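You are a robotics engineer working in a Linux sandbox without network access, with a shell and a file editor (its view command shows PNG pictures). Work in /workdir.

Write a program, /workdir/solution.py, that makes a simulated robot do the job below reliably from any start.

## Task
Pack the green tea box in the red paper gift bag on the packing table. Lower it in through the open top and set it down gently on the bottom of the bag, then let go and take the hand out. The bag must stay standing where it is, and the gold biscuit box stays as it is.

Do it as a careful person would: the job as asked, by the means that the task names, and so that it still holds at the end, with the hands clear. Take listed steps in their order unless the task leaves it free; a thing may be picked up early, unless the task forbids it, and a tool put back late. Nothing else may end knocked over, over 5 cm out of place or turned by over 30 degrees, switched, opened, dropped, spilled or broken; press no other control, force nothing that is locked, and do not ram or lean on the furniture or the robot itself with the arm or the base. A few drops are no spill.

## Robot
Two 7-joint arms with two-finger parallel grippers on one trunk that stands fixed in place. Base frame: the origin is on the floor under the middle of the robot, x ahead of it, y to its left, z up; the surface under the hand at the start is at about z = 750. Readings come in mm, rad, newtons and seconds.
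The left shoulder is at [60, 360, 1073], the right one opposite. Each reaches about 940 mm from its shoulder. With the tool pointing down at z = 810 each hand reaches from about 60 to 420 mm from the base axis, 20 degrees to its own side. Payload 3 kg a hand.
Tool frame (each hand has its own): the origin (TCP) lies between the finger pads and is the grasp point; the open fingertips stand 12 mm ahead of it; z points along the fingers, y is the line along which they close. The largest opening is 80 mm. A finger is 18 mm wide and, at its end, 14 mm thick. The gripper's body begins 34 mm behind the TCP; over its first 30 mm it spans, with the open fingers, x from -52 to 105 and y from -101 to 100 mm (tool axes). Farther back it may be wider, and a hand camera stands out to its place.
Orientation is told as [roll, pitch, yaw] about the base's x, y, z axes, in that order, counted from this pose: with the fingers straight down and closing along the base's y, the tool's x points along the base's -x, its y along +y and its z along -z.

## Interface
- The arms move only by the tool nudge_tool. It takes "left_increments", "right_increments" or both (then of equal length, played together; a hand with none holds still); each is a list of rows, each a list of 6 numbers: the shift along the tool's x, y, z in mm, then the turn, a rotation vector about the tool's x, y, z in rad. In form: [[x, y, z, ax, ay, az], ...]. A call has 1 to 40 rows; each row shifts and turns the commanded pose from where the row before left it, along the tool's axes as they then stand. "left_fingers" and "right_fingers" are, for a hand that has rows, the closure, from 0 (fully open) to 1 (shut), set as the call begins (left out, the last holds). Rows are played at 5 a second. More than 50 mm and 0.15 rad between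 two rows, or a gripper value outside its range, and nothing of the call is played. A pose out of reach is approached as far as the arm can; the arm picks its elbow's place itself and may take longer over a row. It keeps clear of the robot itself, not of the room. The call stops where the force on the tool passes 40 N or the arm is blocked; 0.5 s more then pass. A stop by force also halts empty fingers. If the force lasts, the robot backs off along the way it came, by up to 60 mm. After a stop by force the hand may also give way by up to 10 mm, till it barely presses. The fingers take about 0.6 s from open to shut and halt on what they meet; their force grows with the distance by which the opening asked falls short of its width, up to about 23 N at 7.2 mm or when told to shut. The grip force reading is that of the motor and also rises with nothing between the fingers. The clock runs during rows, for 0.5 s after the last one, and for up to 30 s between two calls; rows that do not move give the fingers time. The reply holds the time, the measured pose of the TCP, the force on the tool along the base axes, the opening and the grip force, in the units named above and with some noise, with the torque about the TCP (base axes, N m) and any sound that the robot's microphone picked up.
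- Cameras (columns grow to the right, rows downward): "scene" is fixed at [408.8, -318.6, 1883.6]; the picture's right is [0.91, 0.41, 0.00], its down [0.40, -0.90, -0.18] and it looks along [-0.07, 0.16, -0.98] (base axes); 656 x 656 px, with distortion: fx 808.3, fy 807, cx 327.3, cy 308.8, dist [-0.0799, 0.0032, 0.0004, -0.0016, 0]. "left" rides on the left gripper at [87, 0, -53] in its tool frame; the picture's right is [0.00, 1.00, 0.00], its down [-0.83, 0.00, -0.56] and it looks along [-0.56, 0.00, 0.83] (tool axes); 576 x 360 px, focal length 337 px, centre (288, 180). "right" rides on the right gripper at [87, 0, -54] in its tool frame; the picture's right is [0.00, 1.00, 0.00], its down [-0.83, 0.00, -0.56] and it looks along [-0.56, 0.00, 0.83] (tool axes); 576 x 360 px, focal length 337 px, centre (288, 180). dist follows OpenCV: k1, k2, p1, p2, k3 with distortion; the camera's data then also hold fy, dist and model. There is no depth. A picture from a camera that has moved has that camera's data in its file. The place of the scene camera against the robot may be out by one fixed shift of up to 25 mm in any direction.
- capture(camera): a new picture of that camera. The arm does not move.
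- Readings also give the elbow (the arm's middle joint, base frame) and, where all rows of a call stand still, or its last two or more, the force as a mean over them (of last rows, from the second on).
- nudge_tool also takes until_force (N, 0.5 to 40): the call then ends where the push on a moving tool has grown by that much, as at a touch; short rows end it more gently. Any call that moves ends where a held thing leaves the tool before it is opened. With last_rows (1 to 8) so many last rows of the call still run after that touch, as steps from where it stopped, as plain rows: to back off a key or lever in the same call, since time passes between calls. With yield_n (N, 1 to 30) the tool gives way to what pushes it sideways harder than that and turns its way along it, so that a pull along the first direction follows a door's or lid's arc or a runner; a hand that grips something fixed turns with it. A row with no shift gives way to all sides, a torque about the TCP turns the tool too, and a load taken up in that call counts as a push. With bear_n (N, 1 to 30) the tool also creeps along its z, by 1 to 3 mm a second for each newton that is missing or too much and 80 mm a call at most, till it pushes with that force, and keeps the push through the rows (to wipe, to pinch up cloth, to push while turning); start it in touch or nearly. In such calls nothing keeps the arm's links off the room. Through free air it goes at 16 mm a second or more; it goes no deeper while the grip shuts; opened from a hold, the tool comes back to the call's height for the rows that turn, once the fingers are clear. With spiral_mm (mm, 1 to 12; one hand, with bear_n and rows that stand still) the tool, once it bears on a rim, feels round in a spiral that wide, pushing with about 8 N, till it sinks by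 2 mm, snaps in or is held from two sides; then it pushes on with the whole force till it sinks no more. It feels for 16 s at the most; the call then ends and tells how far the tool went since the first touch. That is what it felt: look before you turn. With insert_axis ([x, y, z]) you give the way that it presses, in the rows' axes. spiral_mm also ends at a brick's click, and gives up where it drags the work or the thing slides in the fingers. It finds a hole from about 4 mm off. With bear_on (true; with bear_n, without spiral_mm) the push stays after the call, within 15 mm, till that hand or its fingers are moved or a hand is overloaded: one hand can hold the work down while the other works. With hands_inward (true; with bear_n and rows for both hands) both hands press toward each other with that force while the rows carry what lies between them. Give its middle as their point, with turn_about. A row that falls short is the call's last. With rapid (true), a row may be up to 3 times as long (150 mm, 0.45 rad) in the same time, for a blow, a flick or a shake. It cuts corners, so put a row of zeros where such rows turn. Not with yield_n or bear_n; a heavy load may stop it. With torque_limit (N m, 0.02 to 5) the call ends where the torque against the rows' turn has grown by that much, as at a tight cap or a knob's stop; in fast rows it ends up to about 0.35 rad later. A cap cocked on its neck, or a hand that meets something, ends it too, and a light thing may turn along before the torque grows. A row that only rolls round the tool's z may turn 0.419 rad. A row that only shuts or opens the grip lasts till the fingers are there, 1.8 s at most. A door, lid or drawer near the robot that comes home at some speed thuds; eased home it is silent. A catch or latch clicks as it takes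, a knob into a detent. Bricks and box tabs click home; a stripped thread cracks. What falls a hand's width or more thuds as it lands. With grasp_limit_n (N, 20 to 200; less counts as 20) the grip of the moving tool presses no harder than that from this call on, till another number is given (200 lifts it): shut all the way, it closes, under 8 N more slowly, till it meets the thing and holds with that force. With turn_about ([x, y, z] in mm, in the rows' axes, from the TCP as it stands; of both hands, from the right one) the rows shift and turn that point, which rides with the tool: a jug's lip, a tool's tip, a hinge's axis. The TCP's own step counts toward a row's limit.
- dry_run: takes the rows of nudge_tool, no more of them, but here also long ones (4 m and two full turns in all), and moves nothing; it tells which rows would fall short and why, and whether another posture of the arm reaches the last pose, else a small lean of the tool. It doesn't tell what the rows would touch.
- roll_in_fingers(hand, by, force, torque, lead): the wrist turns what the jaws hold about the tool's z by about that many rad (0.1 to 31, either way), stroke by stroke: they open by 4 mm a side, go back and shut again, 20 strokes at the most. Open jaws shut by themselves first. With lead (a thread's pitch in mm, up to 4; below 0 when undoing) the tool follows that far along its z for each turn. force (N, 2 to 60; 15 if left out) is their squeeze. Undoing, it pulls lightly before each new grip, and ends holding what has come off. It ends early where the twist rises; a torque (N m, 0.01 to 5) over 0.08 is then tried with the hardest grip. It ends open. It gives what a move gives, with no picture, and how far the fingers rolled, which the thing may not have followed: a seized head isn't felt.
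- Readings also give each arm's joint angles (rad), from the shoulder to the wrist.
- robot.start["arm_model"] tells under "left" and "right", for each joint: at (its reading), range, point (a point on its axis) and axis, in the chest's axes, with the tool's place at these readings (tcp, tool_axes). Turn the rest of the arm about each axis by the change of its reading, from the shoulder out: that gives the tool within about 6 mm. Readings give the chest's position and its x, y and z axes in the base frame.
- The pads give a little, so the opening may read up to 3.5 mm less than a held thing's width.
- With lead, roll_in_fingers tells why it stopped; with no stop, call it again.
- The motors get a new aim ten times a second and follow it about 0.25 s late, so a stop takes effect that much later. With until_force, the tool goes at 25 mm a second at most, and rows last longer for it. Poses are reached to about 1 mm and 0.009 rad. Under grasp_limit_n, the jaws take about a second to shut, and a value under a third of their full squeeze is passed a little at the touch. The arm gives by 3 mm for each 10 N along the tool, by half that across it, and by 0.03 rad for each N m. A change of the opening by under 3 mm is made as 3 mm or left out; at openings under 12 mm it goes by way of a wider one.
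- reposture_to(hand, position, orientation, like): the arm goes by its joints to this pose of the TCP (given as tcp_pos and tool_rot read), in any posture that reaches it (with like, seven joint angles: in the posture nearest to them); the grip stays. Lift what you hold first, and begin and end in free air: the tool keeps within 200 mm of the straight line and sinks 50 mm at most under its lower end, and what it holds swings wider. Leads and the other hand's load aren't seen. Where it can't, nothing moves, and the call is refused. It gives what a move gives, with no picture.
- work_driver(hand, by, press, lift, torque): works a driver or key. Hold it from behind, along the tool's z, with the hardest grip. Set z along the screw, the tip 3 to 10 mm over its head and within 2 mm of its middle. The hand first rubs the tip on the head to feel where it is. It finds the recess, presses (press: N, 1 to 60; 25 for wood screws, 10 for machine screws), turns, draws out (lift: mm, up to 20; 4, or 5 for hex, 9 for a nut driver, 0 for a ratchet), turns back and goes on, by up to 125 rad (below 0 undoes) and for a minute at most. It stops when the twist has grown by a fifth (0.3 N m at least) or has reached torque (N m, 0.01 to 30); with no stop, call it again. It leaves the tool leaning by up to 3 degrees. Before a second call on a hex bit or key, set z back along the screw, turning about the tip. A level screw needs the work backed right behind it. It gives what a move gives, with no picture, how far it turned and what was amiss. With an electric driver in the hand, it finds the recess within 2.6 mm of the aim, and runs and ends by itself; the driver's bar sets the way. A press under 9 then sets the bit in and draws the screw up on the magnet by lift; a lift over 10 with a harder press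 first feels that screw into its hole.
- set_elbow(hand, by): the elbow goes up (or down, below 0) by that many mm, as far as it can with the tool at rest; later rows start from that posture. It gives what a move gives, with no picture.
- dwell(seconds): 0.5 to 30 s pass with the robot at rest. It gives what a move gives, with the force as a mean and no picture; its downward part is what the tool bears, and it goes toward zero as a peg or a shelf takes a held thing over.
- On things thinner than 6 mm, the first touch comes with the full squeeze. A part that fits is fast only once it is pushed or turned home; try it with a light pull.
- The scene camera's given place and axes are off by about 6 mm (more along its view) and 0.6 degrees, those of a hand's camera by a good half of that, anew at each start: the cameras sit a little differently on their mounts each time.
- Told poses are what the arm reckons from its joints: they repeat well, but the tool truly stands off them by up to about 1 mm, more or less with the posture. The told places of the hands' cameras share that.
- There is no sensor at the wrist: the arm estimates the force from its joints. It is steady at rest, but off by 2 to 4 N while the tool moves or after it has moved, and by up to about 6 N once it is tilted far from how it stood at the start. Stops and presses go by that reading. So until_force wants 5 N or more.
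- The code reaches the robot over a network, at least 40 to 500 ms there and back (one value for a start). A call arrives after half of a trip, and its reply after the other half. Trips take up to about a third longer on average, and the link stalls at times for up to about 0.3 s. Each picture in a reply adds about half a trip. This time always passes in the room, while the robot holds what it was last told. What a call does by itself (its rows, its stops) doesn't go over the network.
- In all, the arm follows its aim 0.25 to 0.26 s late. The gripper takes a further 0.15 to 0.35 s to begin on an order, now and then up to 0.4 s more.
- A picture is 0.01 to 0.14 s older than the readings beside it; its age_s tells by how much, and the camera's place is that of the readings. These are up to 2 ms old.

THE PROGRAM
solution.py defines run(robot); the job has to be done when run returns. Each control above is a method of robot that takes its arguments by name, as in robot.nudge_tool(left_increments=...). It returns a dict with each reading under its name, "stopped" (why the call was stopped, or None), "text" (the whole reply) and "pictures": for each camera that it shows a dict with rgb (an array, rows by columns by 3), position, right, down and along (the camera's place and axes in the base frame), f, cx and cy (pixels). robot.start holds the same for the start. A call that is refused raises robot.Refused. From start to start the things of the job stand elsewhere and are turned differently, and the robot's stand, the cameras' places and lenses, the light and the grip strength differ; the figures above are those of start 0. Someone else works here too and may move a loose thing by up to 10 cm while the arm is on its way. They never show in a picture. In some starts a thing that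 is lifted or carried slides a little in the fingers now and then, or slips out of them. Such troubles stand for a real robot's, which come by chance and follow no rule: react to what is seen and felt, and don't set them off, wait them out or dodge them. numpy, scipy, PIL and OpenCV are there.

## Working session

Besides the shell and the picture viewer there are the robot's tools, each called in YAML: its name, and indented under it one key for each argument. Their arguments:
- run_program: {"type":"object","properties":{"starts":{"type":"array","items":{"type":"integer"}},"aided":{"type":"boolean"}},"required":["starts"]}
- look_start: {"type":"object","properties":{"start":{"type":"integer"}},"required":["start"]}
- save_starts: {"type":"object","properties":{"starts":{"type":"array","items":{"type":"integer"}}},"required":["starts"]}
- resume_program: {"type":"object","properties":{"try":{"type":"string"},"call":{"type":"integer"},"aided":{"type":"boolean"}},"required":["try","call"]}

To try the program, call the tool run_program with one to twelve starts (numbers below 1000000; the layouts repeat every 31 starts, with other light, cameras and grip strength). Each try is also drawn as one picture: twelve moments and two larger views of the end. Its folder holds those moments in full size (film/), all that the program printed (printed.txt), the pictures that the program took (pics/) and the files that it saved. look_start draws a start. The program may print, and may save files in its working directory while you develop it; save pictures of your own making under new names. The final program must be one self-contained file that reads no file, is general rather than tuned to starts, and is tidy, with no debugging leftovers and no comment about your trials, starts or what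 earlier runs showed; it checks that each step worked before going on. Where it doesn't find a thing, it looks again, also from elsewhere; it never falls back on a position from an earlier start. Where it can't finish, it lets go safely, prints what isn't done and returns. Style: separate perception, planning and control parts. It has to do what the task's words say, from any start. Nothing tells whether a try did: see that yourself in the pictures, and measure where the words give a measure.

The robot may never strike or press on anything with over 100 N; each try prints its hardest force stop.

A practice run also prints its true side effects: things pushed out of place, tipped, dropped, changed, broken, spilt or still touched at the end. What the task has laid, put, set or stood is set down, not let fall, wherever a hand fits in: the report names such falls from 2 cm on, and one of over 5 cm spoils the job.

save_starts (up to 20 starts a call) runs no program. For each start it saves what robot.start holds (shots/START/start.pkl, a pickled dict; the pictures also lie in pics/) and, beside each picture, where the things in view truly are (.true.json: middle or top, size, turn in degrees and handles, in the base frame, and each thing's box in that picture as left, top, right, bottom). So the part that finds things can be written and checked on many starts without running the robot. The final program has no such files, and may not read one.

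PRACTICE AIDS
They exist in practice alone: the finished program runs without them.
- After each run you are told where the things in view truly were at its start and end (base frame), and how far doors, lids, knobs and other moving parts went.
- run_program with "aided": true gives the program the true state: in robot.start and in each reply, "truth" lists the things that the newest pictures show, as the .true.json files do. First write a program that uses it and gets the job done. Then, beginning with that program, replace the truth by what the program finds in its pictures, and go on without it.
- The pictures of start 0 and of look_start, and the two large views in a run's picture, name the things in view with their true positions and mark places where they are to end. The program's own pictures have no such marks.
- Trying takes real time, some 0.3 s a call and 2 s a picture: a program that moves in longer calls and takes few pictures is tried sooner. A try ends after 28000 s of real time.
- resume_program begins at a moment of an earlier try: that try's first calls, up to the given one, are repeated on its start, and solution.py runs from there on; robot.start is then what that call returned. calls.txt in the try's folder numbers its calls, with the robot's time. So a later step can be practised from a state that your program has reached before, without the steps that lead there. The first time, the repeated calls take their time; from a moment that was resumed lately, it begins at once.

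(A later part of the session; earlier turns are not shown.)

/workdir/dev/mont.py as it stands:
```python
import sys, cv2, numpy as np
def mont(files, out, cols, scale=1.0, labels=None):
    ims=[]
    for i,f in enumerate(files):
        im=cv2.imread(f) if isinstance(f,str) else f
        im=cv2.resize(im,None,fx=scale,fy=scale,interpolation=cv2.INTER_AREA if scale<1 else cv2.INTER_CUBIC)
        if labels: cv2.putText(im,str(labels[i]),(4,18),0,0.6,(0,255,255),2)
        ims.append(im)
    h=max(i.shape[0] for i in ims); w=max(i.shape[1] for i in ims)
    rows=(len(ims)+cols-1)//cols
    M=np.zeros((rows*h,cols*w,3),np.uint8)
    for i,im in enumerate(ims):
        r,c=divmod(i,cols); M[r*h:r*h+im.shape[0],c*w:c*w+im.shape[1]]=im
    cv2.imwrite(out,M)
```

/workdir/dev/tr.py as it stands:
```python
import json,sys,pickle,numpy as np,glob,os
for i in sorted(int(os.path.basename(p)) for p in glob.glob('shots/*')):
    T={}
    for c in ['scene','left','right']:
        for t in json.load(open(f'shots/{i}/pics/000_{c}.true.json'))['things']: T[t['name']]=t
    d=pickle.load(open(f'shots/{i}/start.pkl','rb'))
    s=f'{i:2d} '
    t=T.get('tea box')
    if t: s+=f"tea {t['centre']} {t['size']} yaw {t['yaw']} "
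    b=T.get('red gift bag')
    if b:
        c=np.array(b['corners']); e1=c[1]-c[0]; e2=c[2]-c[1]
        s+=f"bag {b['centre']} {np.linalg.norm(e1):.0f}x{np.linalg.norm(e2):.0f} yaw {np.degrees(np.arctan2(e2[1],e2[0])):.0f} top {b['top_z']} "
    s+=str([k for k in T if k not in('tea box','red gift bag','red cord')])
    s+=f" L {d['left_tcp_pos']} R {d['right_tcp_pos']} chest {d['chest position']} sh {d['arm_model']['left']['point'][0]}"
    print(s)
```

```bash
cd /workdir; python3 dev/tr.py | tail -20 | cut -c1-190; python3 -c "
import sys; sys.path.insert(0,'dev')
from mont import *
mont([f'shots/{i}/pics/000_scene.png' for i in range(20,35)],'dev/m_scene.png',5,0.55,list(range(20,35)))
"
```

```text
20 tea [319.0, -120.0, 815.0] [90.0, 45.0, 130.0] yaw -90.0 bag [501.0, -400.0, 883.0] 140x361 yaw -93 top 1051.0 [] L [409.4, -15.9, 1323.6] R [364.8, -460.8, 1305.7] chest [-0.2, 0.1, 1072
21 tea [566.0, 319.0, 815.0] [90.0, 45.0, 130.0] yaw -164.0 bag [501.0, -50.0, 883.0] 140x361 yaw -93 top 1051.0 [] L [391.8, 285.8, 1361.5] R [547.9, -125.0, 1300.7] chest [0.0, 0.0, 1072.9
22 tea [632.0, 4.0, 815.0] [90.0, 45.0, 130.0] yaw 43.0 bag [501.0, -350.0, 883.0] 140x361 yaw -93 top 1051.0 [] L [484.8, 16.4, 1288.1] R [476.8, -499.6, 1305.3] chest [-0.0, -0.1, 1073.1] 
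23 tea [591.0, 124.0, 815.0] [90.0, 45.0, 130.0] yaw -92.0 bag [501.0, -350.0, 883.0] 140x361 yaw -93 top 1051.0 [] L [484.1, 32.3, 1274.1] R [372.5, -395.8, 1366.3] chest [-0.2, -0.0, 1072.
24 tea [515.0, 140.0, 815.0] [90.0, 45.0, 130.0] yaw -113.0 bag [551.0, -100.0, 883.0] 140x361 yaw -93 top 1051.0 [] L [498.4, 179.0, 1261.5] R [568.1, -275.8, 1341.4] chest [0.1, -0.1, 1073
25 tea [356.0, 330.0, 815.0] [90.0, 45.0, 130.0] yaw -90.0 bag [501.0, 50.0, 883.0] 139x361 yaw -93 top 1051.0 [] L [416.5, 330.9, 1309.1] R [481.2, -57.8, 1308.1] chest [-0.0, -0.0, 1073.0]
26 tea [331.0, -70.0, 815.0] [90.0, 45.0, 130.0] yaw -90.0 bag [501.0, -350.0, 883.0] 140x361 yaw -93 top 1051.0 [] L [410.4, -15.0, 1333.9] R [420.6, -531.5, 1369.7] chest [-0.1, -0.1, 1073
27 tea [314.0, -120.0, 815.0] [90.0, 45.0, 130.0] yaw -90.0 bag [501.0, -400.0, 883.0] 140x361 yaw -93 top 1051.0 [] L [484.1, -22.5, 1305.3] R [267.9, -404.8, 1318.0] chest [0.1, -0.1, 1073
28 tea [538.0, 642.0, 815.0] [90.0, 45.0, 130.0] yaw -83.0 bag [501.0, 250.0, 883.0] 140x361 yaw -93 top 1051.0 [] L [407.7, 516.5, 1306.5] R [404.6, 69.4, 1292.4] chest [0.1, -0.2, 1073.0] 
29 tea [593.0, -32.0, 815.0] [90.0, 45.0, 130.0] yaw 65.0 bag [501.0, -350.0, 883.0] 140x361 yaw -93 top 1051.0 [] L [485.1, 14.3, 1298.9] R [479.3, -509.1, 1299.9] chest [0.2, 0.1, 1073.0] 
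30 tea [524.0, -60.0, 815.0] [90.0, 45.0, 130.0] yaw -26.0 bag [501.0, -350.0, 883.0] 140x361 yaw -93 top 1051.0 [] L [333.4, -40.8, 1370.9] R [366.5, -383.0, 1312.4] chest [0.1, 0.0, 1072.9
31 tea [333.0, -70.0, 815.0] [90.0, 45.0, 130.0] yaw -90.0 bag [501.0, -350.0, 883.0] 140x361 yaw -93 top 1051.0 [] L [483.1, -43.0, 1272.3] R [400.9, -530.3, 1361.3] chest [0.1, -0.1, 1072.
32 tea [813.0, 361.0, 815.0] [90.0, 45.0, 130.0] yaw -135.0 bag [743.0, 35.0, 883.0] 140x359 yaw -138 top 1051.0 [] L [525.2, 348.7, 1282.3] R [580.0, -148.2, 1276.2] chest [0.1, -0.2, 1072.
33 tea [479.0, -167.0, 815.0] [90.0, 45.0, 130.0] yaw -75.0 bag [501.0, -400.0, 883.0] 140x361 yaw -93 top 1051.0 [] L [333.6, -39.0, 1370.6] R [361.2, -400.4, 1270.0] chest [0.0, -0.1, 1073
34 tea [629.0, 339.0, 815.0] [90.0, 45.0, 130.0] yaw -142.0 bag [501.0, -50.0, 883.0] 140x361 yaw -93 top 1051.0 [] L [456.1, 238.6, 1345.0] R [551.2, -172.8, 1335.2] chest [-0.0, -0.2, 1073
35 tea [454.0, -18.0, 815.0] [90.0, 45.0, 130.0] yaw -41.0 bag [501.0, -350.0, 883.0] 140x361 yaw -93 top 1051.0 [] L [408.6, -40.6, 1332.4] R [421.1, -415.5, 1276.4] chest [0.1, -0.1, 1072.
36 tea [559.0, 332.0, 815.0] [90.0, 45.0, 130.0] yaw 30.0 bag [501.0, -50.0, 883.0] 140x361 yaw -93 top 1051.0 [] L [521.0, 293.4, 1313.5] R [478.2, -80.6, 1356.5] chest [-0.3, 0.3, 1073.0] 
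37 tea [746.0, 35.0, 815.0] [90.0, 45.0, 130.0] yaw 151.0 bag [501.0, -350.0, 883.0] 140x361 yaw -93 top 1051.0 [] L [485.3, -0.1, 1290.1] R [453.5, -363.0, 1267.3] chest [-0.2, -0.2, 1073.0
38 tea [378.0, 330.0, 815.0] [90.0, 45.0, 130.0] yaw -90.0 bag [501.0, 50.0, 883.0] 139x361 yaw -93 top 1051.0 [] L [384.3, 355.7, 1332.9] R [477.2, -87.7, 1315.6] chest [-0.0, -0.0, 1073.0]
39 tea [397.0, -20.0, 815.0] [90.0, 45.0, 130.0] yaw -90.0 bag [551.0, -300.0, 883.0] 140x361 yaw -93 top 1051.0 [] L [410.3, 6.5, 1323.2] R [479.3, -406.3, 1283.2] chest [-0.1, -0.0, 1073.0
```

View /workdir/dev/m_scene.png

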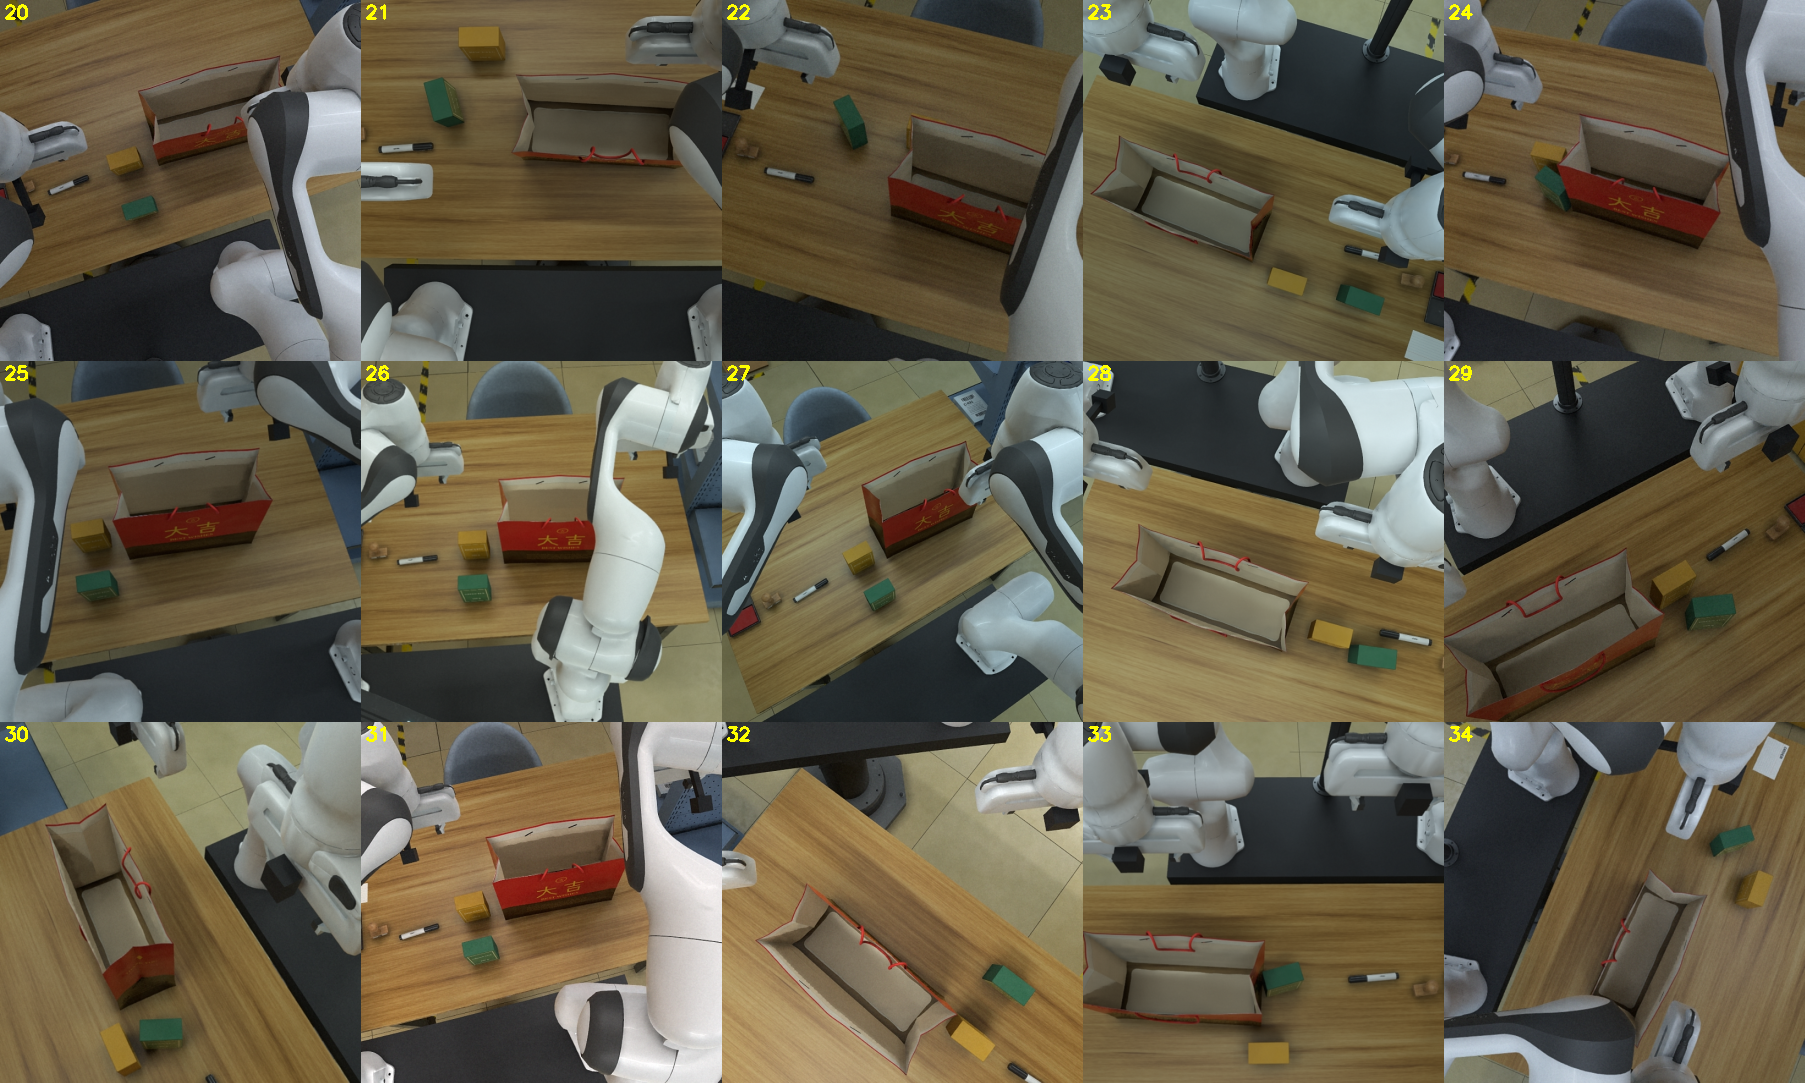

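```bash
cd /workdir; cat > dev/lib0.py <<'E'
import numpy as np, pickle, cv2
from scipy.spatial.transform import Rotation as Rot
R0=np.diag([-1.,1,-1])
def rot_of(rpy): return Rot.from_euler('xyz',rpy).as_matrix()@R0
def down(yaw,pitch=0,roll=0): return Rot.from_euler('xyz',[roll,pitch,yaw]).as_matrix()@R0
class Bot:
    def __init__(s,robot):
        s.r=robot; s.last=robot.start; s.pics=[]
    def pose(s,h): return np.array(s.last[h+'_tcp_pos'],float), rot_of(s.last[h+'_tool_rot'])
    def rows(s,h,way,step=45,turn=0.14):
        p,R=s.pose(h); rows=[]
        for q,Q in way:
            q=np.array(q,float)
            w=Rot.from_matrix(R.T@Q).as_rotvec()
            n=max(1,int(np.ceil(max(np.linalg.norm(q-p)/step,np.linalg.norm(w)/turn))))
            d=(q-p)/n
            for i in range(n):
                rows.append([float(x) for x in [*(R.T@d),*(w/n)]]); R=R@Rot.from_rotvec(w/n).as_matrix()
            p=q
        return rows
    def go(s,h,way,step=45,turn=0.14,**kw):
        rows=s.rows(h,way,step,turn)
        for i in range(0,len(rows),40):
            s.last=s.r.nudge_tool(**{h+'_increments':rows[i:i+40]},**kw)
            if s.last['stopped']: print('STOPPED',s.last['stopped']); break
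        p,R=s.pose(h)
        print(h,'t',s.last['time'],'at',p,'err',np.round(p-np.array(way[-1][0]),1),np.round(Rot.from_matrix(R.T@way[-1][1]).as_rotvec(),3),'F',s.last[h+'_wrist_force'],'w',s.last[h+'_gripper_width'],list(s.last.get('pictures',{})))
        return s.last
    def fingers(s,h,c,**kw):
        s.last=s.r.nudge_tool(**{h+'_increments':[[0]*6]*3,h+'_fingers':c},**kw)
        print('fingers',s.last[h+'_gripper_width'],s.last[h+'_grip_force'])
    def snap(s,c,tag=''):
        r=s.r.capture(camera=c); p=dict(r['pictures'][c]); p['tag']=tag; p['cam']=c
        p['state']={k:v for k,v in s.last.items() if k not in('pictures','text')}; p['truth']=r.get('truth')
        s.pics.append(p); return r
    def save(s): pickle.dump(s.pics,open('pics.pkl','wb'))
def cam_pose(pos,along,downhint):
    a=np.array(along,float); a/=np.linalg.norm(a)
    d=np.array(downhint,float); d-=a*(a@d); d/=np.linalg.norm(d)
    C=np.stack([np.cross(d,a),d,a],1)
    T=np.array([[0,1,0],[-0.827,0,-0.562],[-0.562,0,0.827]]).T
    R=Rot.from_matrix(C@T.T).as_matrix()
    return np.array(pos)-R@np.array([87,0,-53.5]),R
E
cat dev/lib0.py > solution.py; cat >> solution.py <<'E'
def run(robot):
    b=Bot(robot)
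    b.go('left',[((350,250,1300),down(0))])
    print(b.last['text']); print(b.last.keys())
    b.go('right',[((500,-350,1300),down(0,0.3))]); r=b.snap('right'); print(r['text'],r.keys())
    b.go('right',[cam_pose((500,-350,1400),(0,0,-1),(1,0,0))]); b.snap('right')
    b.go('right',[cam_pose((500,-200,1350),(0,-0.35,-1),(1,0,0))]); b.snap('right')
    b.go('right',[cam_pose((500,-500,1350),(0,0.35,-1),(1,0,0))]); b.snap('right')
    b.go('right',[cam_pose((350,-350,1350),(0.35,0,-1),(1,0,0))]); b.snap('right')
    b.go('right',[((450,-350,1200),down(0))]); b.snap('right')
    print(robot.dry_run(left_increments=b.rows('left',[cam_pose((430,60,1290),(0,-1,0),(0,0,1))],1000,1)))
    b.go('left',[((400,200,1300),down(-np.pi/2)),cam_pose((430,60,1290),(0,-1,0),(0,0,1))]); b.snap('left','side'); 
    b.go('right',[((450,-250,1200),down(0))]); b.snap('left','side')
    b.go('right',[((450,-250,1200),down(np.pi/2))]); b.snap('left','back')
    b.go('right',[((450,-250,1200),down(0)),((450,-250,1200),down(-np.pi/2))]); b.snap('left','front')
    b.snap('scene')
    b.save()
E
```

```text
(no output)
```

run_program:
  starts: [0]
  aided: true

```text
start 0: the program ran to its end; ended at 30 s after 23 calls; force stops 0; side effects: none; picture: runs/003_start0/film.png
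truly, at the start (base frame, mm): tea box middle [333.0, -70.0, 815.0], turned -90.0 degrees; red gift bag middle [501.0, -350.0, 883.0]; red cord middle [437.0, -346.0, 1009.0]
truly, at the end (base frame, mm): red gift bag middle [501.0, -350.0, 883.0]; red cord middle [437.0, -346.0, 1009.0]; biscuit box middle [483.0, -70.0, 815.0], turned -90.0 degrees
 -0.475, -0.096, 1.854, -0.045, 1.759, -0.316]
right_elbow: [-11.1, -352.0, 1392.1]
left joints allow a turn about the tool's z of: [5.585, -3.84]
chest position: [0.0, -0.3, 1073.0]
chest axes: [[1.0, 0.0, -0.0001], [0.0, 1.0, 0.0004], [0.0001, -0.0004, 1.0]]
dict_keys(['stopped', 'text', 'time', 'left_tcp_pos', 'left_tool_rot', 'left_wrist_force', 'left_torque', 'left_gripper_width', 'left_grip_force', 'left_joint angles', 'left_elbow', 'right_tcp_pos', 'right_tool_rot', 'right_wrist_force', 'right_torque', 'right_gripper_width', 'right_grip_force', 'right_joint angles', 'right_elbow', "left joints allow a turn about the tool's z of", 'chest position', 'chest axes', 'truth', 'pictures'])
right t 4.1 at [ 499.3 -350.9 1299.9] err [-0.7 -0.9 -0.1] [-0.001 -0.    -0.004] F [1.0, -0.3, 1.5] w 79.9 []
taken dict_keys(['stopped', 'text', 'taken', 'truth', 'pictures'])
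right t 6.2 at [ 541.5 -348.5 1306.8] err [-0.4  1.5 -0.1] [ 0.001 -0.     0.003] F [0.5, -0.3, 1.0] w 79.9 []
right t 7.7 at [ 542.2 -230.6 1262.6] err [0.3 0.2 0.5] [-0.003 -0.    -0.004] F [0.2, -0.3, 0.9] w 79.9 []
right t 10.4 at [ 543.4 -468.3 1260.2] err [ 1.5  0.9 -1.9] [ 0.001 -0.001  0.005] F [0.7, 0.4, 0.6] w 79.9 []
right t 12.6 at [ 421.7 -350.6 1276.4] err [ 1.4 -0.6  0.5] [ 0.    -0.005 -0.   ] F [0.0, 0.3, -0.6] w 79.9 []
right t 14.5 at [ 449.6 -350.5 1199.6] err [-0.4 -0.5 -0.4] [-0.     0.001 -0.001] F [0.1, -0.6, 1.9] w 79.9 []
{'stopped': None, 'text': 'every row is in reach', 'every row is in reach': '', 'truth': [{'name': 'tea box', 'centre': [333.0, -70.0, 815.0], 'size': [90.0, 45.0, 130.0], 'yaw': -90.0, 'tilt': 0, 'foot_top_z': [750.0, 880.0]}, {'name': 'red gift bag', 'centre': [501.0, -350.0, 883.0], 'corners': [[580.0, -174.0, 750.0], [440.0, -166.0, 750.0], [420.0, -526.0, 750.0], [560.0, -534.0, 750.0]], 'top_z': 1051.0}, {'name': 'red cord', 'centre': [437.0, -346.0, 1009.0], 'corners': [[432.0, -286.0, 1015.0], [427.0, -289.0, 1031.0], [421.0, -402.0, 1031.0], [426.0, -406.0, 1015.0]], 'top_z': 1053.0}], 'pictures': {}}
left t 19.2 at [ 428.7  -33.6 1332. ] err [-1.3 -0.5  0.1] [ 0.006 -0.004 -0.006] F [0.7, -1.6, -0.6] w 79.9 []
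right t 21.3 at [ 450.4 -250.4 1201. ] err [ 0.4 -0.4  1. ] [-0.     0.001 -0.001] F [-0.1, -1.1, -0.5] w 79.9 []
right t 24.6 at [ 449.8 -250.4 1199.2] err [-0.2 -0.4 -0.8] [ 0.002  0.    -0.004] F [1.7, -0.9, 1.0] w 79.9 []
right t 30.1 at [ 449.5 -250.6 1200.6] err [-0.5 -0.6  0.6] [ 0.004  0.    -0.001] F [-0.6, -0.7, 0.3] w 79.9 []
```

```bash
cd /workdir; ls -R runs/003_start0 | head -50; cat runs/003_start0/calls.txt | cut -c1-150 | head; python3 -c "
import sys,pickle; sys.path.insert(0,'dev')
from mont import *
P=pickle.load(open('runs/003_start0/pics.pkl','rb'))
mont([p['rgb'][:,:,::-1].copy() for p in P[:10]],'dev/m.png',3,1.0,list(range(10)))
"
```

```text
runs/003_start0:
calls.txt
film
film.png
pics
pics.pkl
printed.txt
solution.py

runs/003_start0/film:
00_0s.png
01_6s.png
02_6s.png
03_13s.png
04_19s.png
05_19s.png
06_25s.png
07_25s.png
08_30s.png
09_30s.png
10_30s.png
11_30s.png

runs/003_start0/pics:
000_left.json
000_left.png
000_right.json
000_right.png
000_scene.json
000_scene.png
003_right.json
003_right.png
006_right.json
006_right.png
008_right.json
008_right.png
010_right.json
010_right.png
013_right.json
013_right.png
015_right.json
015_right.png
019_left.json
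019_left.png
021_left.json
021_left.png
024_left.json
024_left.png
027_left.json
027_left.png
1 2.0 s nudge_tool
2 4.1 s nudge_tool
3 4.2 s capture
4 6.2 s nudge_tool
5 6.2 s capture
6 7.7 s nudge_tool
7 7.8 s capture
8 10.4 s nudge_tool
9 10.4 s capture
10 12.6 s nudge_tool
```

View /workdir/dev/m.png

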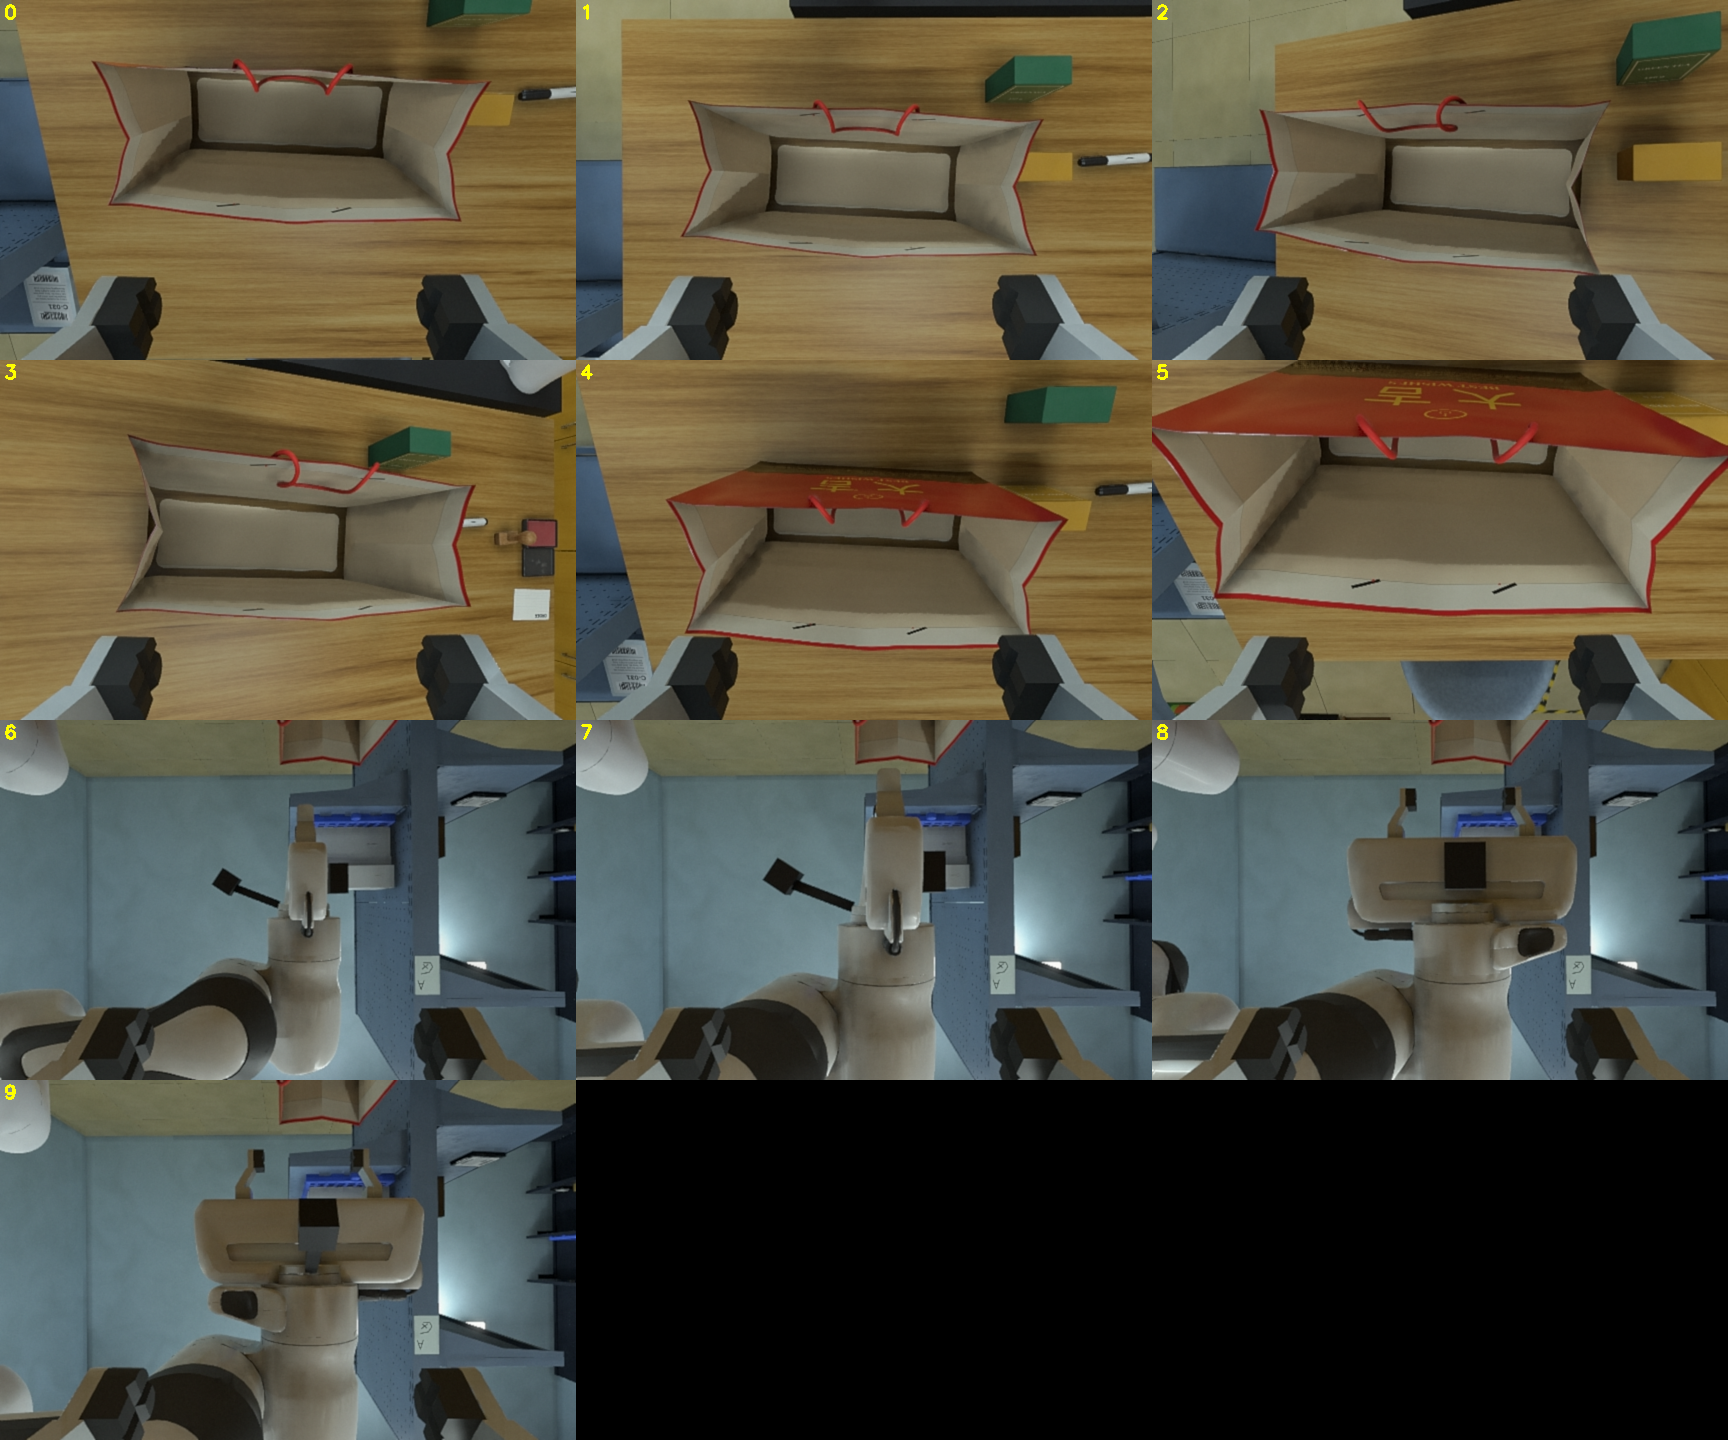

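```bash
cd /workdir; python3 -c "
import sys,pickle; sys.path.insert(0,'dev')
from mont import *
P=pickle.load(open('runs/003_start0/pics.pkl','rb'))
def grid(im,x0,y0,x1,y1,s):
    c=cv2.resize(im[y0:y1,x0:x1,::-1],None,fx=s,fy=s,interpolation=cv2.INTER_CUBIC)
    for x in range((x0+19)//20*20,x1,20):
        X=int((x-x0+0.5)*s); cv2.line(c,(X,0),(X,8),(0,255,255)); cv2.putText(c,str(x),(X-10,20),0,0.35,(0,255,255))
    for y in range((y0+19)//20*20,y1,20):
        Y=int((y-y0+0.5)*s); cv2.line(c,(0,Y),(8,Y),(0,255,255)); cv2.putText(c,str(y),(10,Y+3),0,0.35,(0,255,255))
    return c
mont([grid(P[1]['rgb'],90,80,490,280,3),grid(P[2]['rgb'],90,80,490,280,3)],'dev/m.png',1)
mont([grid(P[7]['rgb'],170,30,400,280,4),grid(P[8]['rgb'],180,30,440,280,4)],'dev/m2.png',2)
for p in P: print(p['position'],p['right'],p['down'],p['along'])
"
```

```text
[ 432.9 -349.8 1377.1] [ 0.0024  1.     -0.0016] [ 0.9562 -0.0018  0.2925] [ 0.2925 -0.0023 -0.9562]
[ 500.5 -348.2 1400. ] [-0.0017  1.      0.0021] [1.0e+00 1.7e-03 5.0e-04] [ 4.0e-04  2.1e-03 -1.0e+00]
[ 501.3 -199.4 1350.4] [ 0.0015  0.9422 -0.3352] [ 1.0e+00 -1.3e-03  7.0e-04] [ 2.000e-04 -3.352e-01 -9.422e-01]
[ 502.8 -498.8 1347.9] [-0.0038  0.9428  0.3335] [1.0e+00 3.9e-03 2.0e-04] [-0.0011  0.3334 -0.9428]
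[ 352.8 -350.  1351. ] [ 4.e-04  1.e+00 -3.e-04] [ 9.452e-01 -3.000e-04  3.267e-01] [ 3.267e-01 -4.000e-04 -9.452e-01]
[ 363.4 -349.8 1253. ] [ 1.1e-03  1.0e+00 -6.0e-04] [ 8.258e-01 -6.000e-04  5.640e-01] [ 0.564  -0.0011 -0.8258]
[ 429.4   59.2 1291.8] [1.     0.0011 0.0086] [-0.0086 -0.0031  1.    ] [ 0.0012 -1.     -0.0031]
[ 429.4   59.7 1291.8] [1.     0.0026 0.0083] [-0.0083 -0.0021  1.    ] [ 0.0026 -1.     -0.002 ]
[ 429.4   59.7 1291.8] [1.     0.0026 0.0084] [-0.0084 -0.0021  1.    ] [ 0.0026 -1.     -0.0021]
[ 429.5   59.6 1291.7] [1.     0.0026 0.0083] [-0.0083 -0.0023  1.    ] [ 0.0026 -1.     -0.0023]
[ 408.8 -318.6 1883.6] [0.9129 0.4081 0.    ] [ 0.4015 -0.8981 -0.1797] [-0.0733  0.1641 -0.9837]
```

View /workdir/dev/m.png

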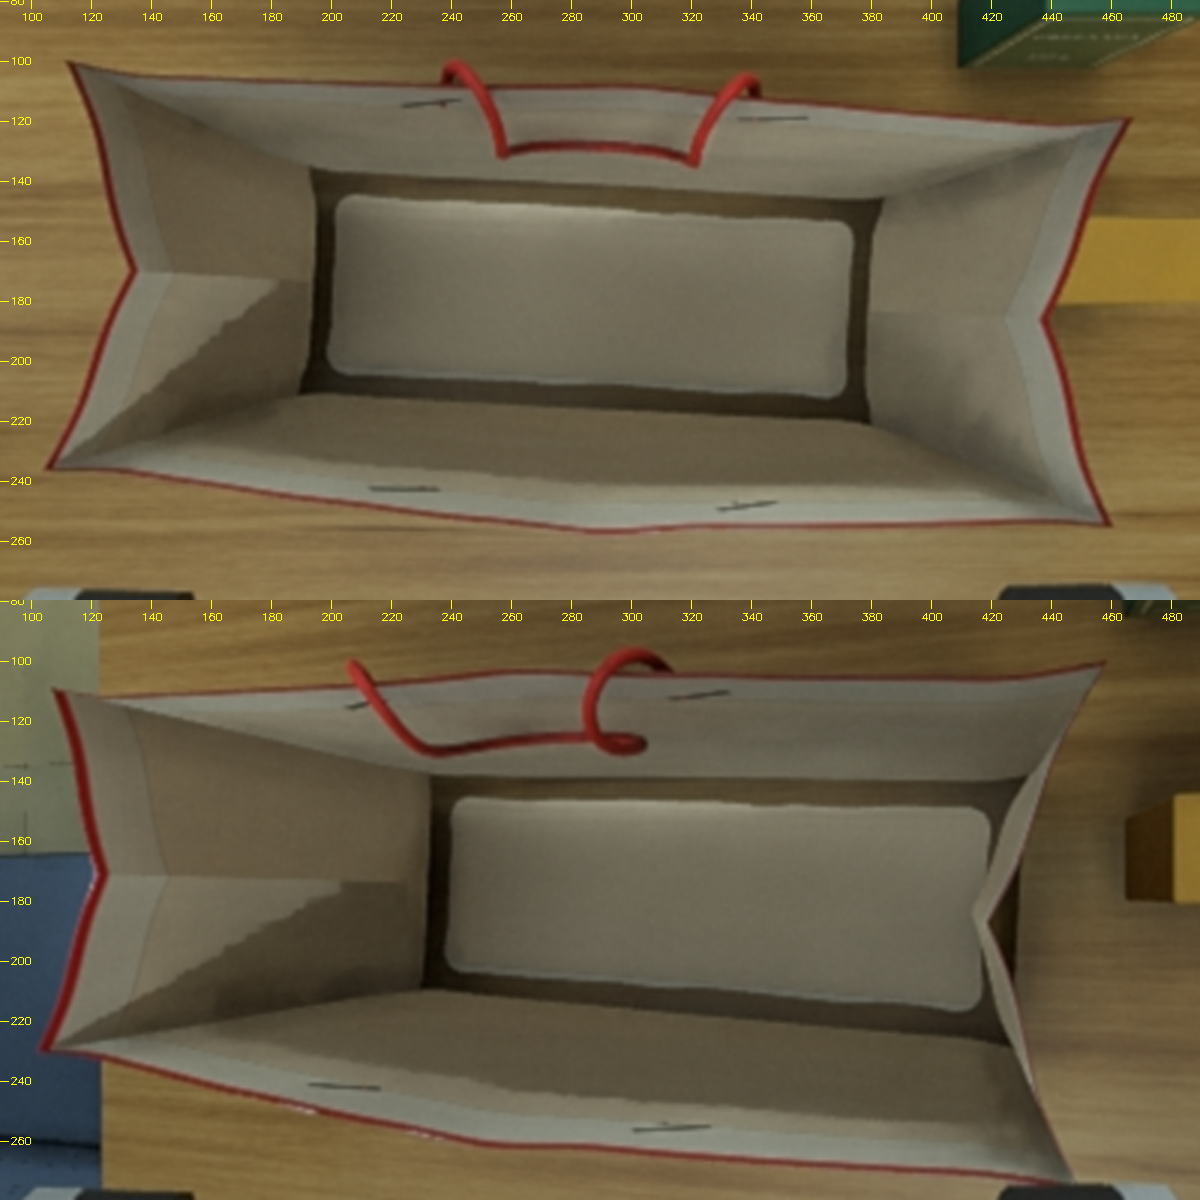

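View /workdir/dev/m2.png

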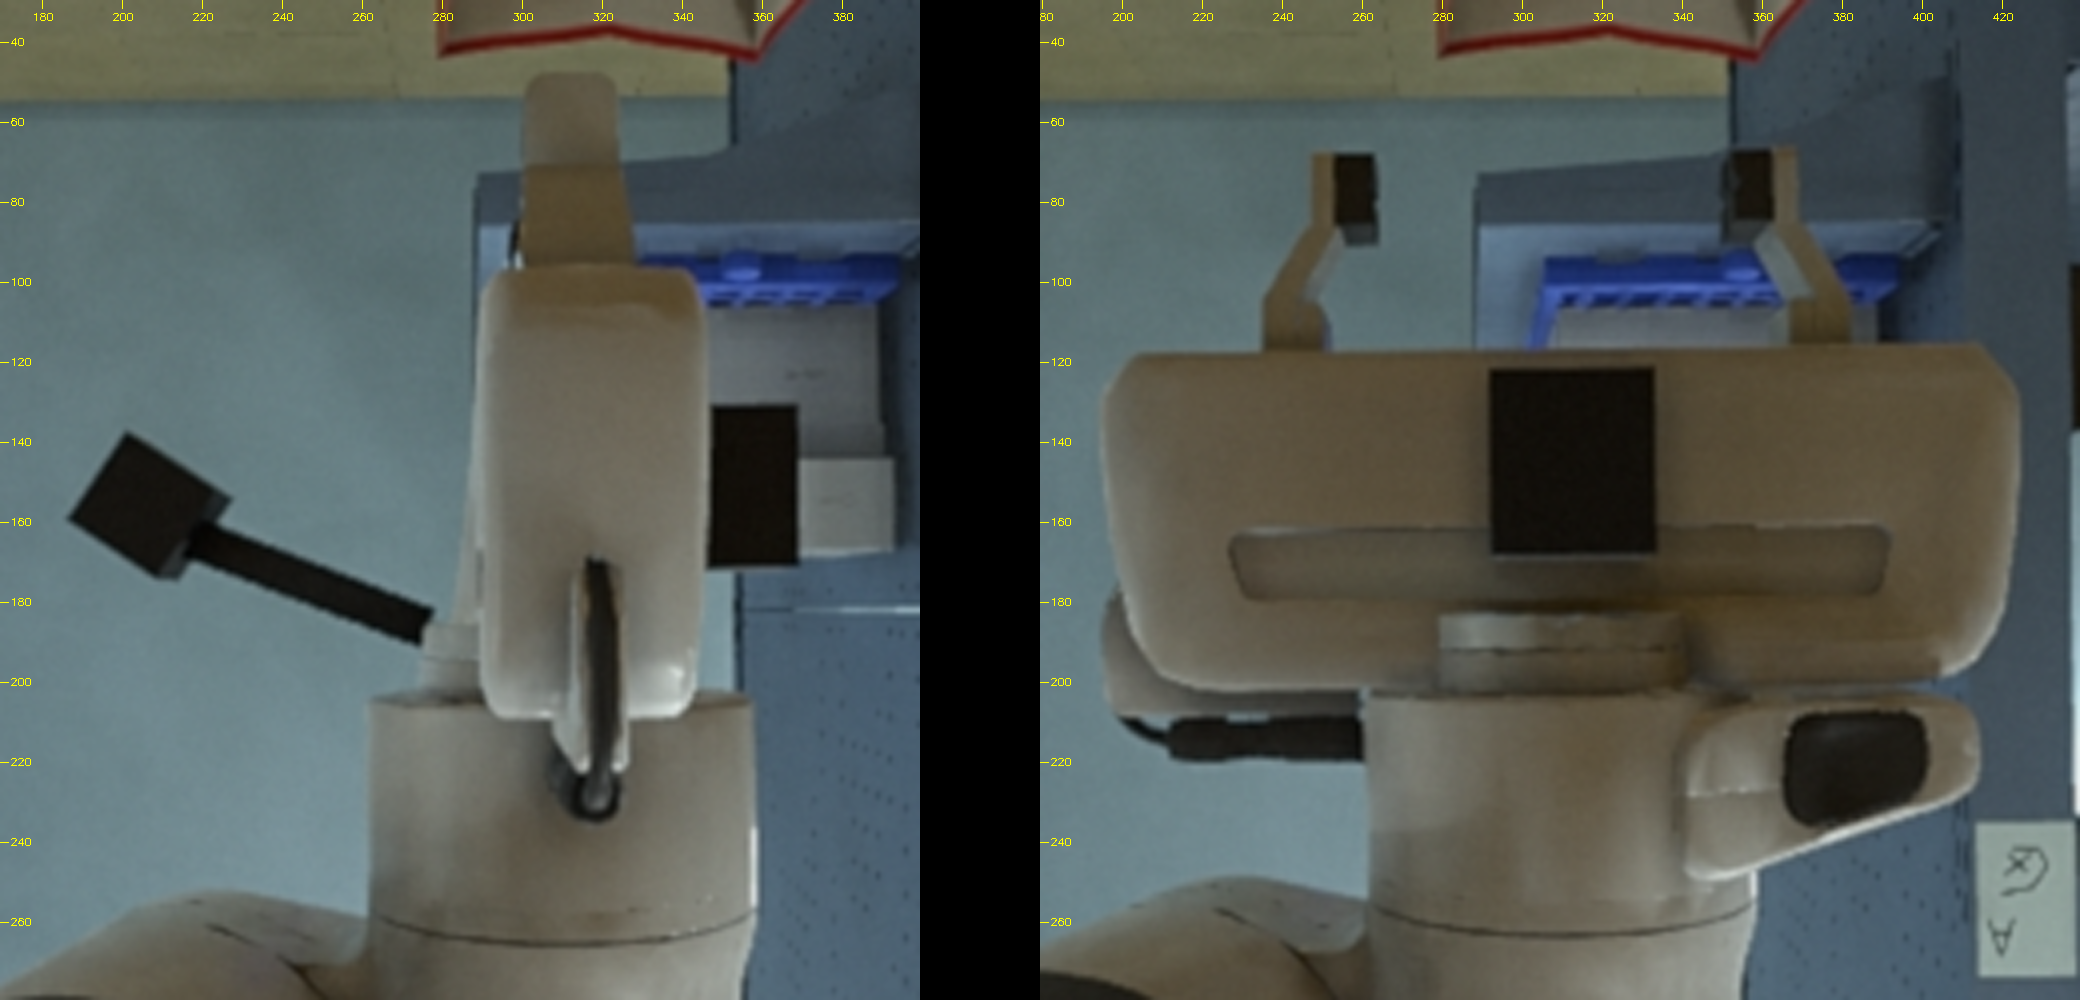

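```bash
cd /workdir; cat > dev/tri.py <<'E'
import pickle,numpy as np
P=pickle.load(open('runs/003_start0/pics.pkl','rb'))
def ray(p,u,v):
    d=p['right']*(u-p['cx'])/p['f']+p['down']*(v-p['cy'])/p['f']+p['along']; return p['position'],d/np.linalg.norm(d)
def tri(obs):
    A=np.zeros((3,3));b=np.zeros(3)
    for i,u,v in obs:
        o,d=ray(P[i],u,v); M=np.eye(3)-np.outer(d,d); A+=M;b+=M@o
    x=np.linalg.solve(A,b); 
    return x,max(np.linalg.norm(np.cross(x-ray(P[i],u,v)[0],ray(P[i],u,v)[1])) for i,u,v in obs)
def a(x,y): return (1,90+x/3-.5,80+y/3-.5)
def b(x,y): return (2,90+x/3-.5,80+(y-600)/3-.5)
c=np.array([500,-350,750.]); th=np.radians(-93.2); e=np.array([np.cos(th),np.sin(th),0]); n=np.array([-e[1],e[0],0])
for name,o in dict(nr=[a(68,62),b(55,689)],fr=[a(47,468),b(42,1050)],nl=[a(1131,119),b(1105,662)],fl=[a(1110,525),b(1075,1185)],gr=[a(135,270),b(103,875)],gl=[a(1044,318),b(987,925)],fm=[a(595,532),b(492,1145)],
  br=[a(310,168),b(430,772)],bfr=[a(298,394),b(420,987)],cordR=[a(503,155),b(430,752)],cordL=[a(694,163),b(640,745)],topR=[a(452,64),b(352,663)],topL=[a(748,78),b(635,653)],nm=[a(610,87),b(520,673)]).items():
    x,r=tri(o); print(name,x.round(0),round(r,1),'bag frame',np.round([(x-c)@e,(x-c)@n,x[2]-750]))
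E
python3 dev/tri.py
```

```text
nr [ 418. -530. 1049.] 0.1 bag frame [185. -72. 299.]
fr [ 559. -538. 1049.] 0.3 bag frame [184.  69. 299.]
nl [ 437. -161. 1049.] 0.2 bag frame [-185.  -73.  299.]
fl [ 578. -169. 1050.] 0.1 bag frame [-185.   68.  300.]
gr [ 490. -508. 1048.] 0.5 bag frame [158.  -1. 298.]
gl [ 507. -191. 1048.] 1.0 bag frame [-159.   -2.  298.]
fm [ 583. -347. 1039.] 0.5 bag frame [ -7.  83. 289.]
br [ 415. -530.  750.] 0.3 bag frame [185. -75.  -0.]
bfr [ 559. -538.  751.] 0.9 bag frame [184.  70.   1.]
cordR [ 446. -382. 1018.] 0.3 bag frame [ 35. -52. 268.]
cordL [ 445. -308.  996.] 0.6 bag frame [-39. -58. 246.]
topR [ 418. -398. 1046.] 0.1 bag frame [ 52. -79. 296.]
topL [ 423. -294. 1046.] 0.4 bag frame [-51. -80. 296.]
nm [ 422. -342. 1027.] 0.1 bag frame [ -3. -79. 277.]
```

```bash
cd /workdir; cat dev/lib0.py > solution.py; cat >> solution.py <<'E'
C=np.array([500,-350,750.]); TH=np.radians(-93.2); E_=np.array([np.cos(TH),np.sin(TH),0]); N_=np.array([-E_[1],E_[0],0])
def B(e,n,z): return C+e*E_+n*N_+np.array([0,0,z])
def tr(r):
    for t in r['truth']:
        if t['name']!='tea box': print('    ',t['name'],t['centre'],t.get('corners'),t.get('top_z'))
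def run(robot):
    b=Bot(robot); Y=np.radians(-3.2)
    b.go('left',[((400,100,1300),down(-np.pi/2))])
    b.go('left',[cam_pose((490,-110,1260),(0,-1,-1.0),(0,-1,1))])
    b.go('right',[(B(0,40,400),down(Y))],right_fingers=1.0); b.snap('left')
    b.go('right',[(B(0,40,280),down(Y))]); b.snap('left')
    for n in (80,90,105):
        b.go('right',[(B(0,n,280),down(Y))],step=5); tr(b.snap('left'))
    b.go('right',[(B(0,0,280),down(Y))],step=10); tr(b.snap('left'))
    b.go('right',[(B(0,-30,255),down(Y))],step=10)
    for n in (-55,-70,-90):
        b.go('right',[(B(0,n,255),down(Y))],step=5); tr(b.snap('left'))
    b.go('right',[(B(0,-20,255),down(Y))],step=10); tr(b.snap('left'))
    b.go('right',[(B(0,-20,400),down(Y))],step=20); tr(b.snap('left'))
    b.save()
E
```

```text
(no output)
```

run_program:
  starts: [0]
  aided: true

```text
start 0: the program ran to its end; ended at 30 s after 25 calls; force stops 0; side effects: none; picture: runs/004_start0/film.png
truly, at the start (base frame, mm): tea box middle [333.0, -70.0, 815.0], turned -90.0 degrees; red gift bag middle [501.0, -350.0, 883.0]; red cord middle [437.0, -346.0, 1009.0]
truly, at the end (base frame, mm): tea box middle [333.0, -70.0, 815.0], turned -90.0 degrees; red gift bag middle [514.0, -353.0, 883.0]; red cord middle [449.0, -349.0, 1010.0]; biscuit box middle [483.0, -70.0, 815.0], turned -90.0 degrees
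9.0, -293.0, 1031.0], [436.0, -406.0, 1031.0], [441.0, -410.0, 1015.0]] 1053.0
     biscuit box [483.0, -70.0, 815.0] None None
right t 21.1 at [ 469.8 -348.1 1005. ] err [-0.2  0.2  0. ] [-0.002  0.003 -0.003] F [0.4, -1.0, 1.8] w 0.0 []
right t 22.7 at [ 445.7 -347.3 1005. ] err [ 0.6 -0.4  0. ] [ 0.002 -0.007 -0.002] F [1.2, -0.2, 0.9] w 0.0 []
     red gift bag [512.0, -352.0, 883.0] [[591.0, -175.0, 750.0], [451.0, -170.0, 751.0], [437.0, -530.0, 750.0], [577.0, -535.0, 752.0]] 1052.0
     red cord [427.0, -349.0, 1007.0] [[427.0, -290.0, 1014.0], [421.0, -290.0, 1037.0], [415.0, -406.0, 1037.0], [421.0, -409.0, 1014.0]] 1053.0
     biscuit box [483.0, -70.0, 815.0] None None
right t 24.2 at [ 429.9 -346.2 1004.7] err [-0.2 -0.1 -0.3] [-0.002  0.005  0.007] F [-1.0, -0.9, 0.9] w 0.0 []
     red gift bag [504.0, -352.0, 886.0] [[591.0, -176.0, 758.0], [437.0, -172.0, 1050.0], [420.0, -527.0, 1050.0], [575.0, -536.0, 759.0]] 1059.0
     red cord [412.0, -348.0, 1006.0] [[412.0, -289.0, 1012.0], [405.0, -289.0, 1035.0], [400.0, -406.0, 1035.0], [407.0, -408.0, 1012.0]] 1051.0
     biscuit box [483.0, -70.0, 815.0] None None
right t 25.7 at [ 410.3 -345.  1005.4] err [ 0.2 -0.   0.4] [-0.002  0.003 -0.002] F [0.8, -1.3, 0.9] w 0.0 []
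     red gift bag [494.0, -352.0, 890.0] [[590.0, -176.0, 767.0], [418.0, -171.0, 1049.0], [399.0, -526.0, 1048.0], [574.0, -536.0, 768.0]] 1067.0
     red cord [396.0, -347.0, 1004.0] [[396.0, -288.0, 1010.0], [387.0, -289.0, 1032.0], [381.0, -404.0, 1032.0], [389.0, -407.0, 1010.0]] 1048.0
     biscuit box [483.0, -70.0, 815.0] None None
right t 27.8 at [ 480.4 -348.9 1004.8] err [ 0.4 -0.  -0.2] [ 0.007 -0.003 -0.002] F [0.6, -0.9, 2.5] w 0.0 []
     red gift bag [514.0, -353.0, 883.0] [[591.0, -176.0, 750.0], [451.0, -170.0, 750.0], [435.0, -530.0, 750.0], [575.0, -536.0, 750.0]] 1051.0
     red cord [449.0, -349.0, 1010.0] [[440.0, -410.0, 1015.0], [444.0, -290.0, 1015.0], [436.0, -294.0, 1037.0], [435.0, -405.0, 1031.0]] 1053.0
     biscuit box [483.0, -70.0, 815.0] None None
right t 30.1 at [ 480.  -348.9 1149.6] err [-0.  -0.  -0.4] [-0.003 -0.002 -0.001] F [-0.3, -0.5, 0.1] w 0.0 []
     red gift bag [514.0, -353.0, 883.0] [[591.0, -176.0, 750.0], [451.0, -170.0, 750.0], [435.0, -530.0, 750.0], [575.0, -536.0, 750.0]] 1051.0
     red cord [449.0, -349.0, 1010.0] [[439.0, -410.0, 1015.0], [444.0, -290.0, 1015.0], [436.0, -294.0, 1037.0], [434.0, -405.0, 1031.0]] 1053.0
     biscuit box [483.0, -70.0, 815.0] None None
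```

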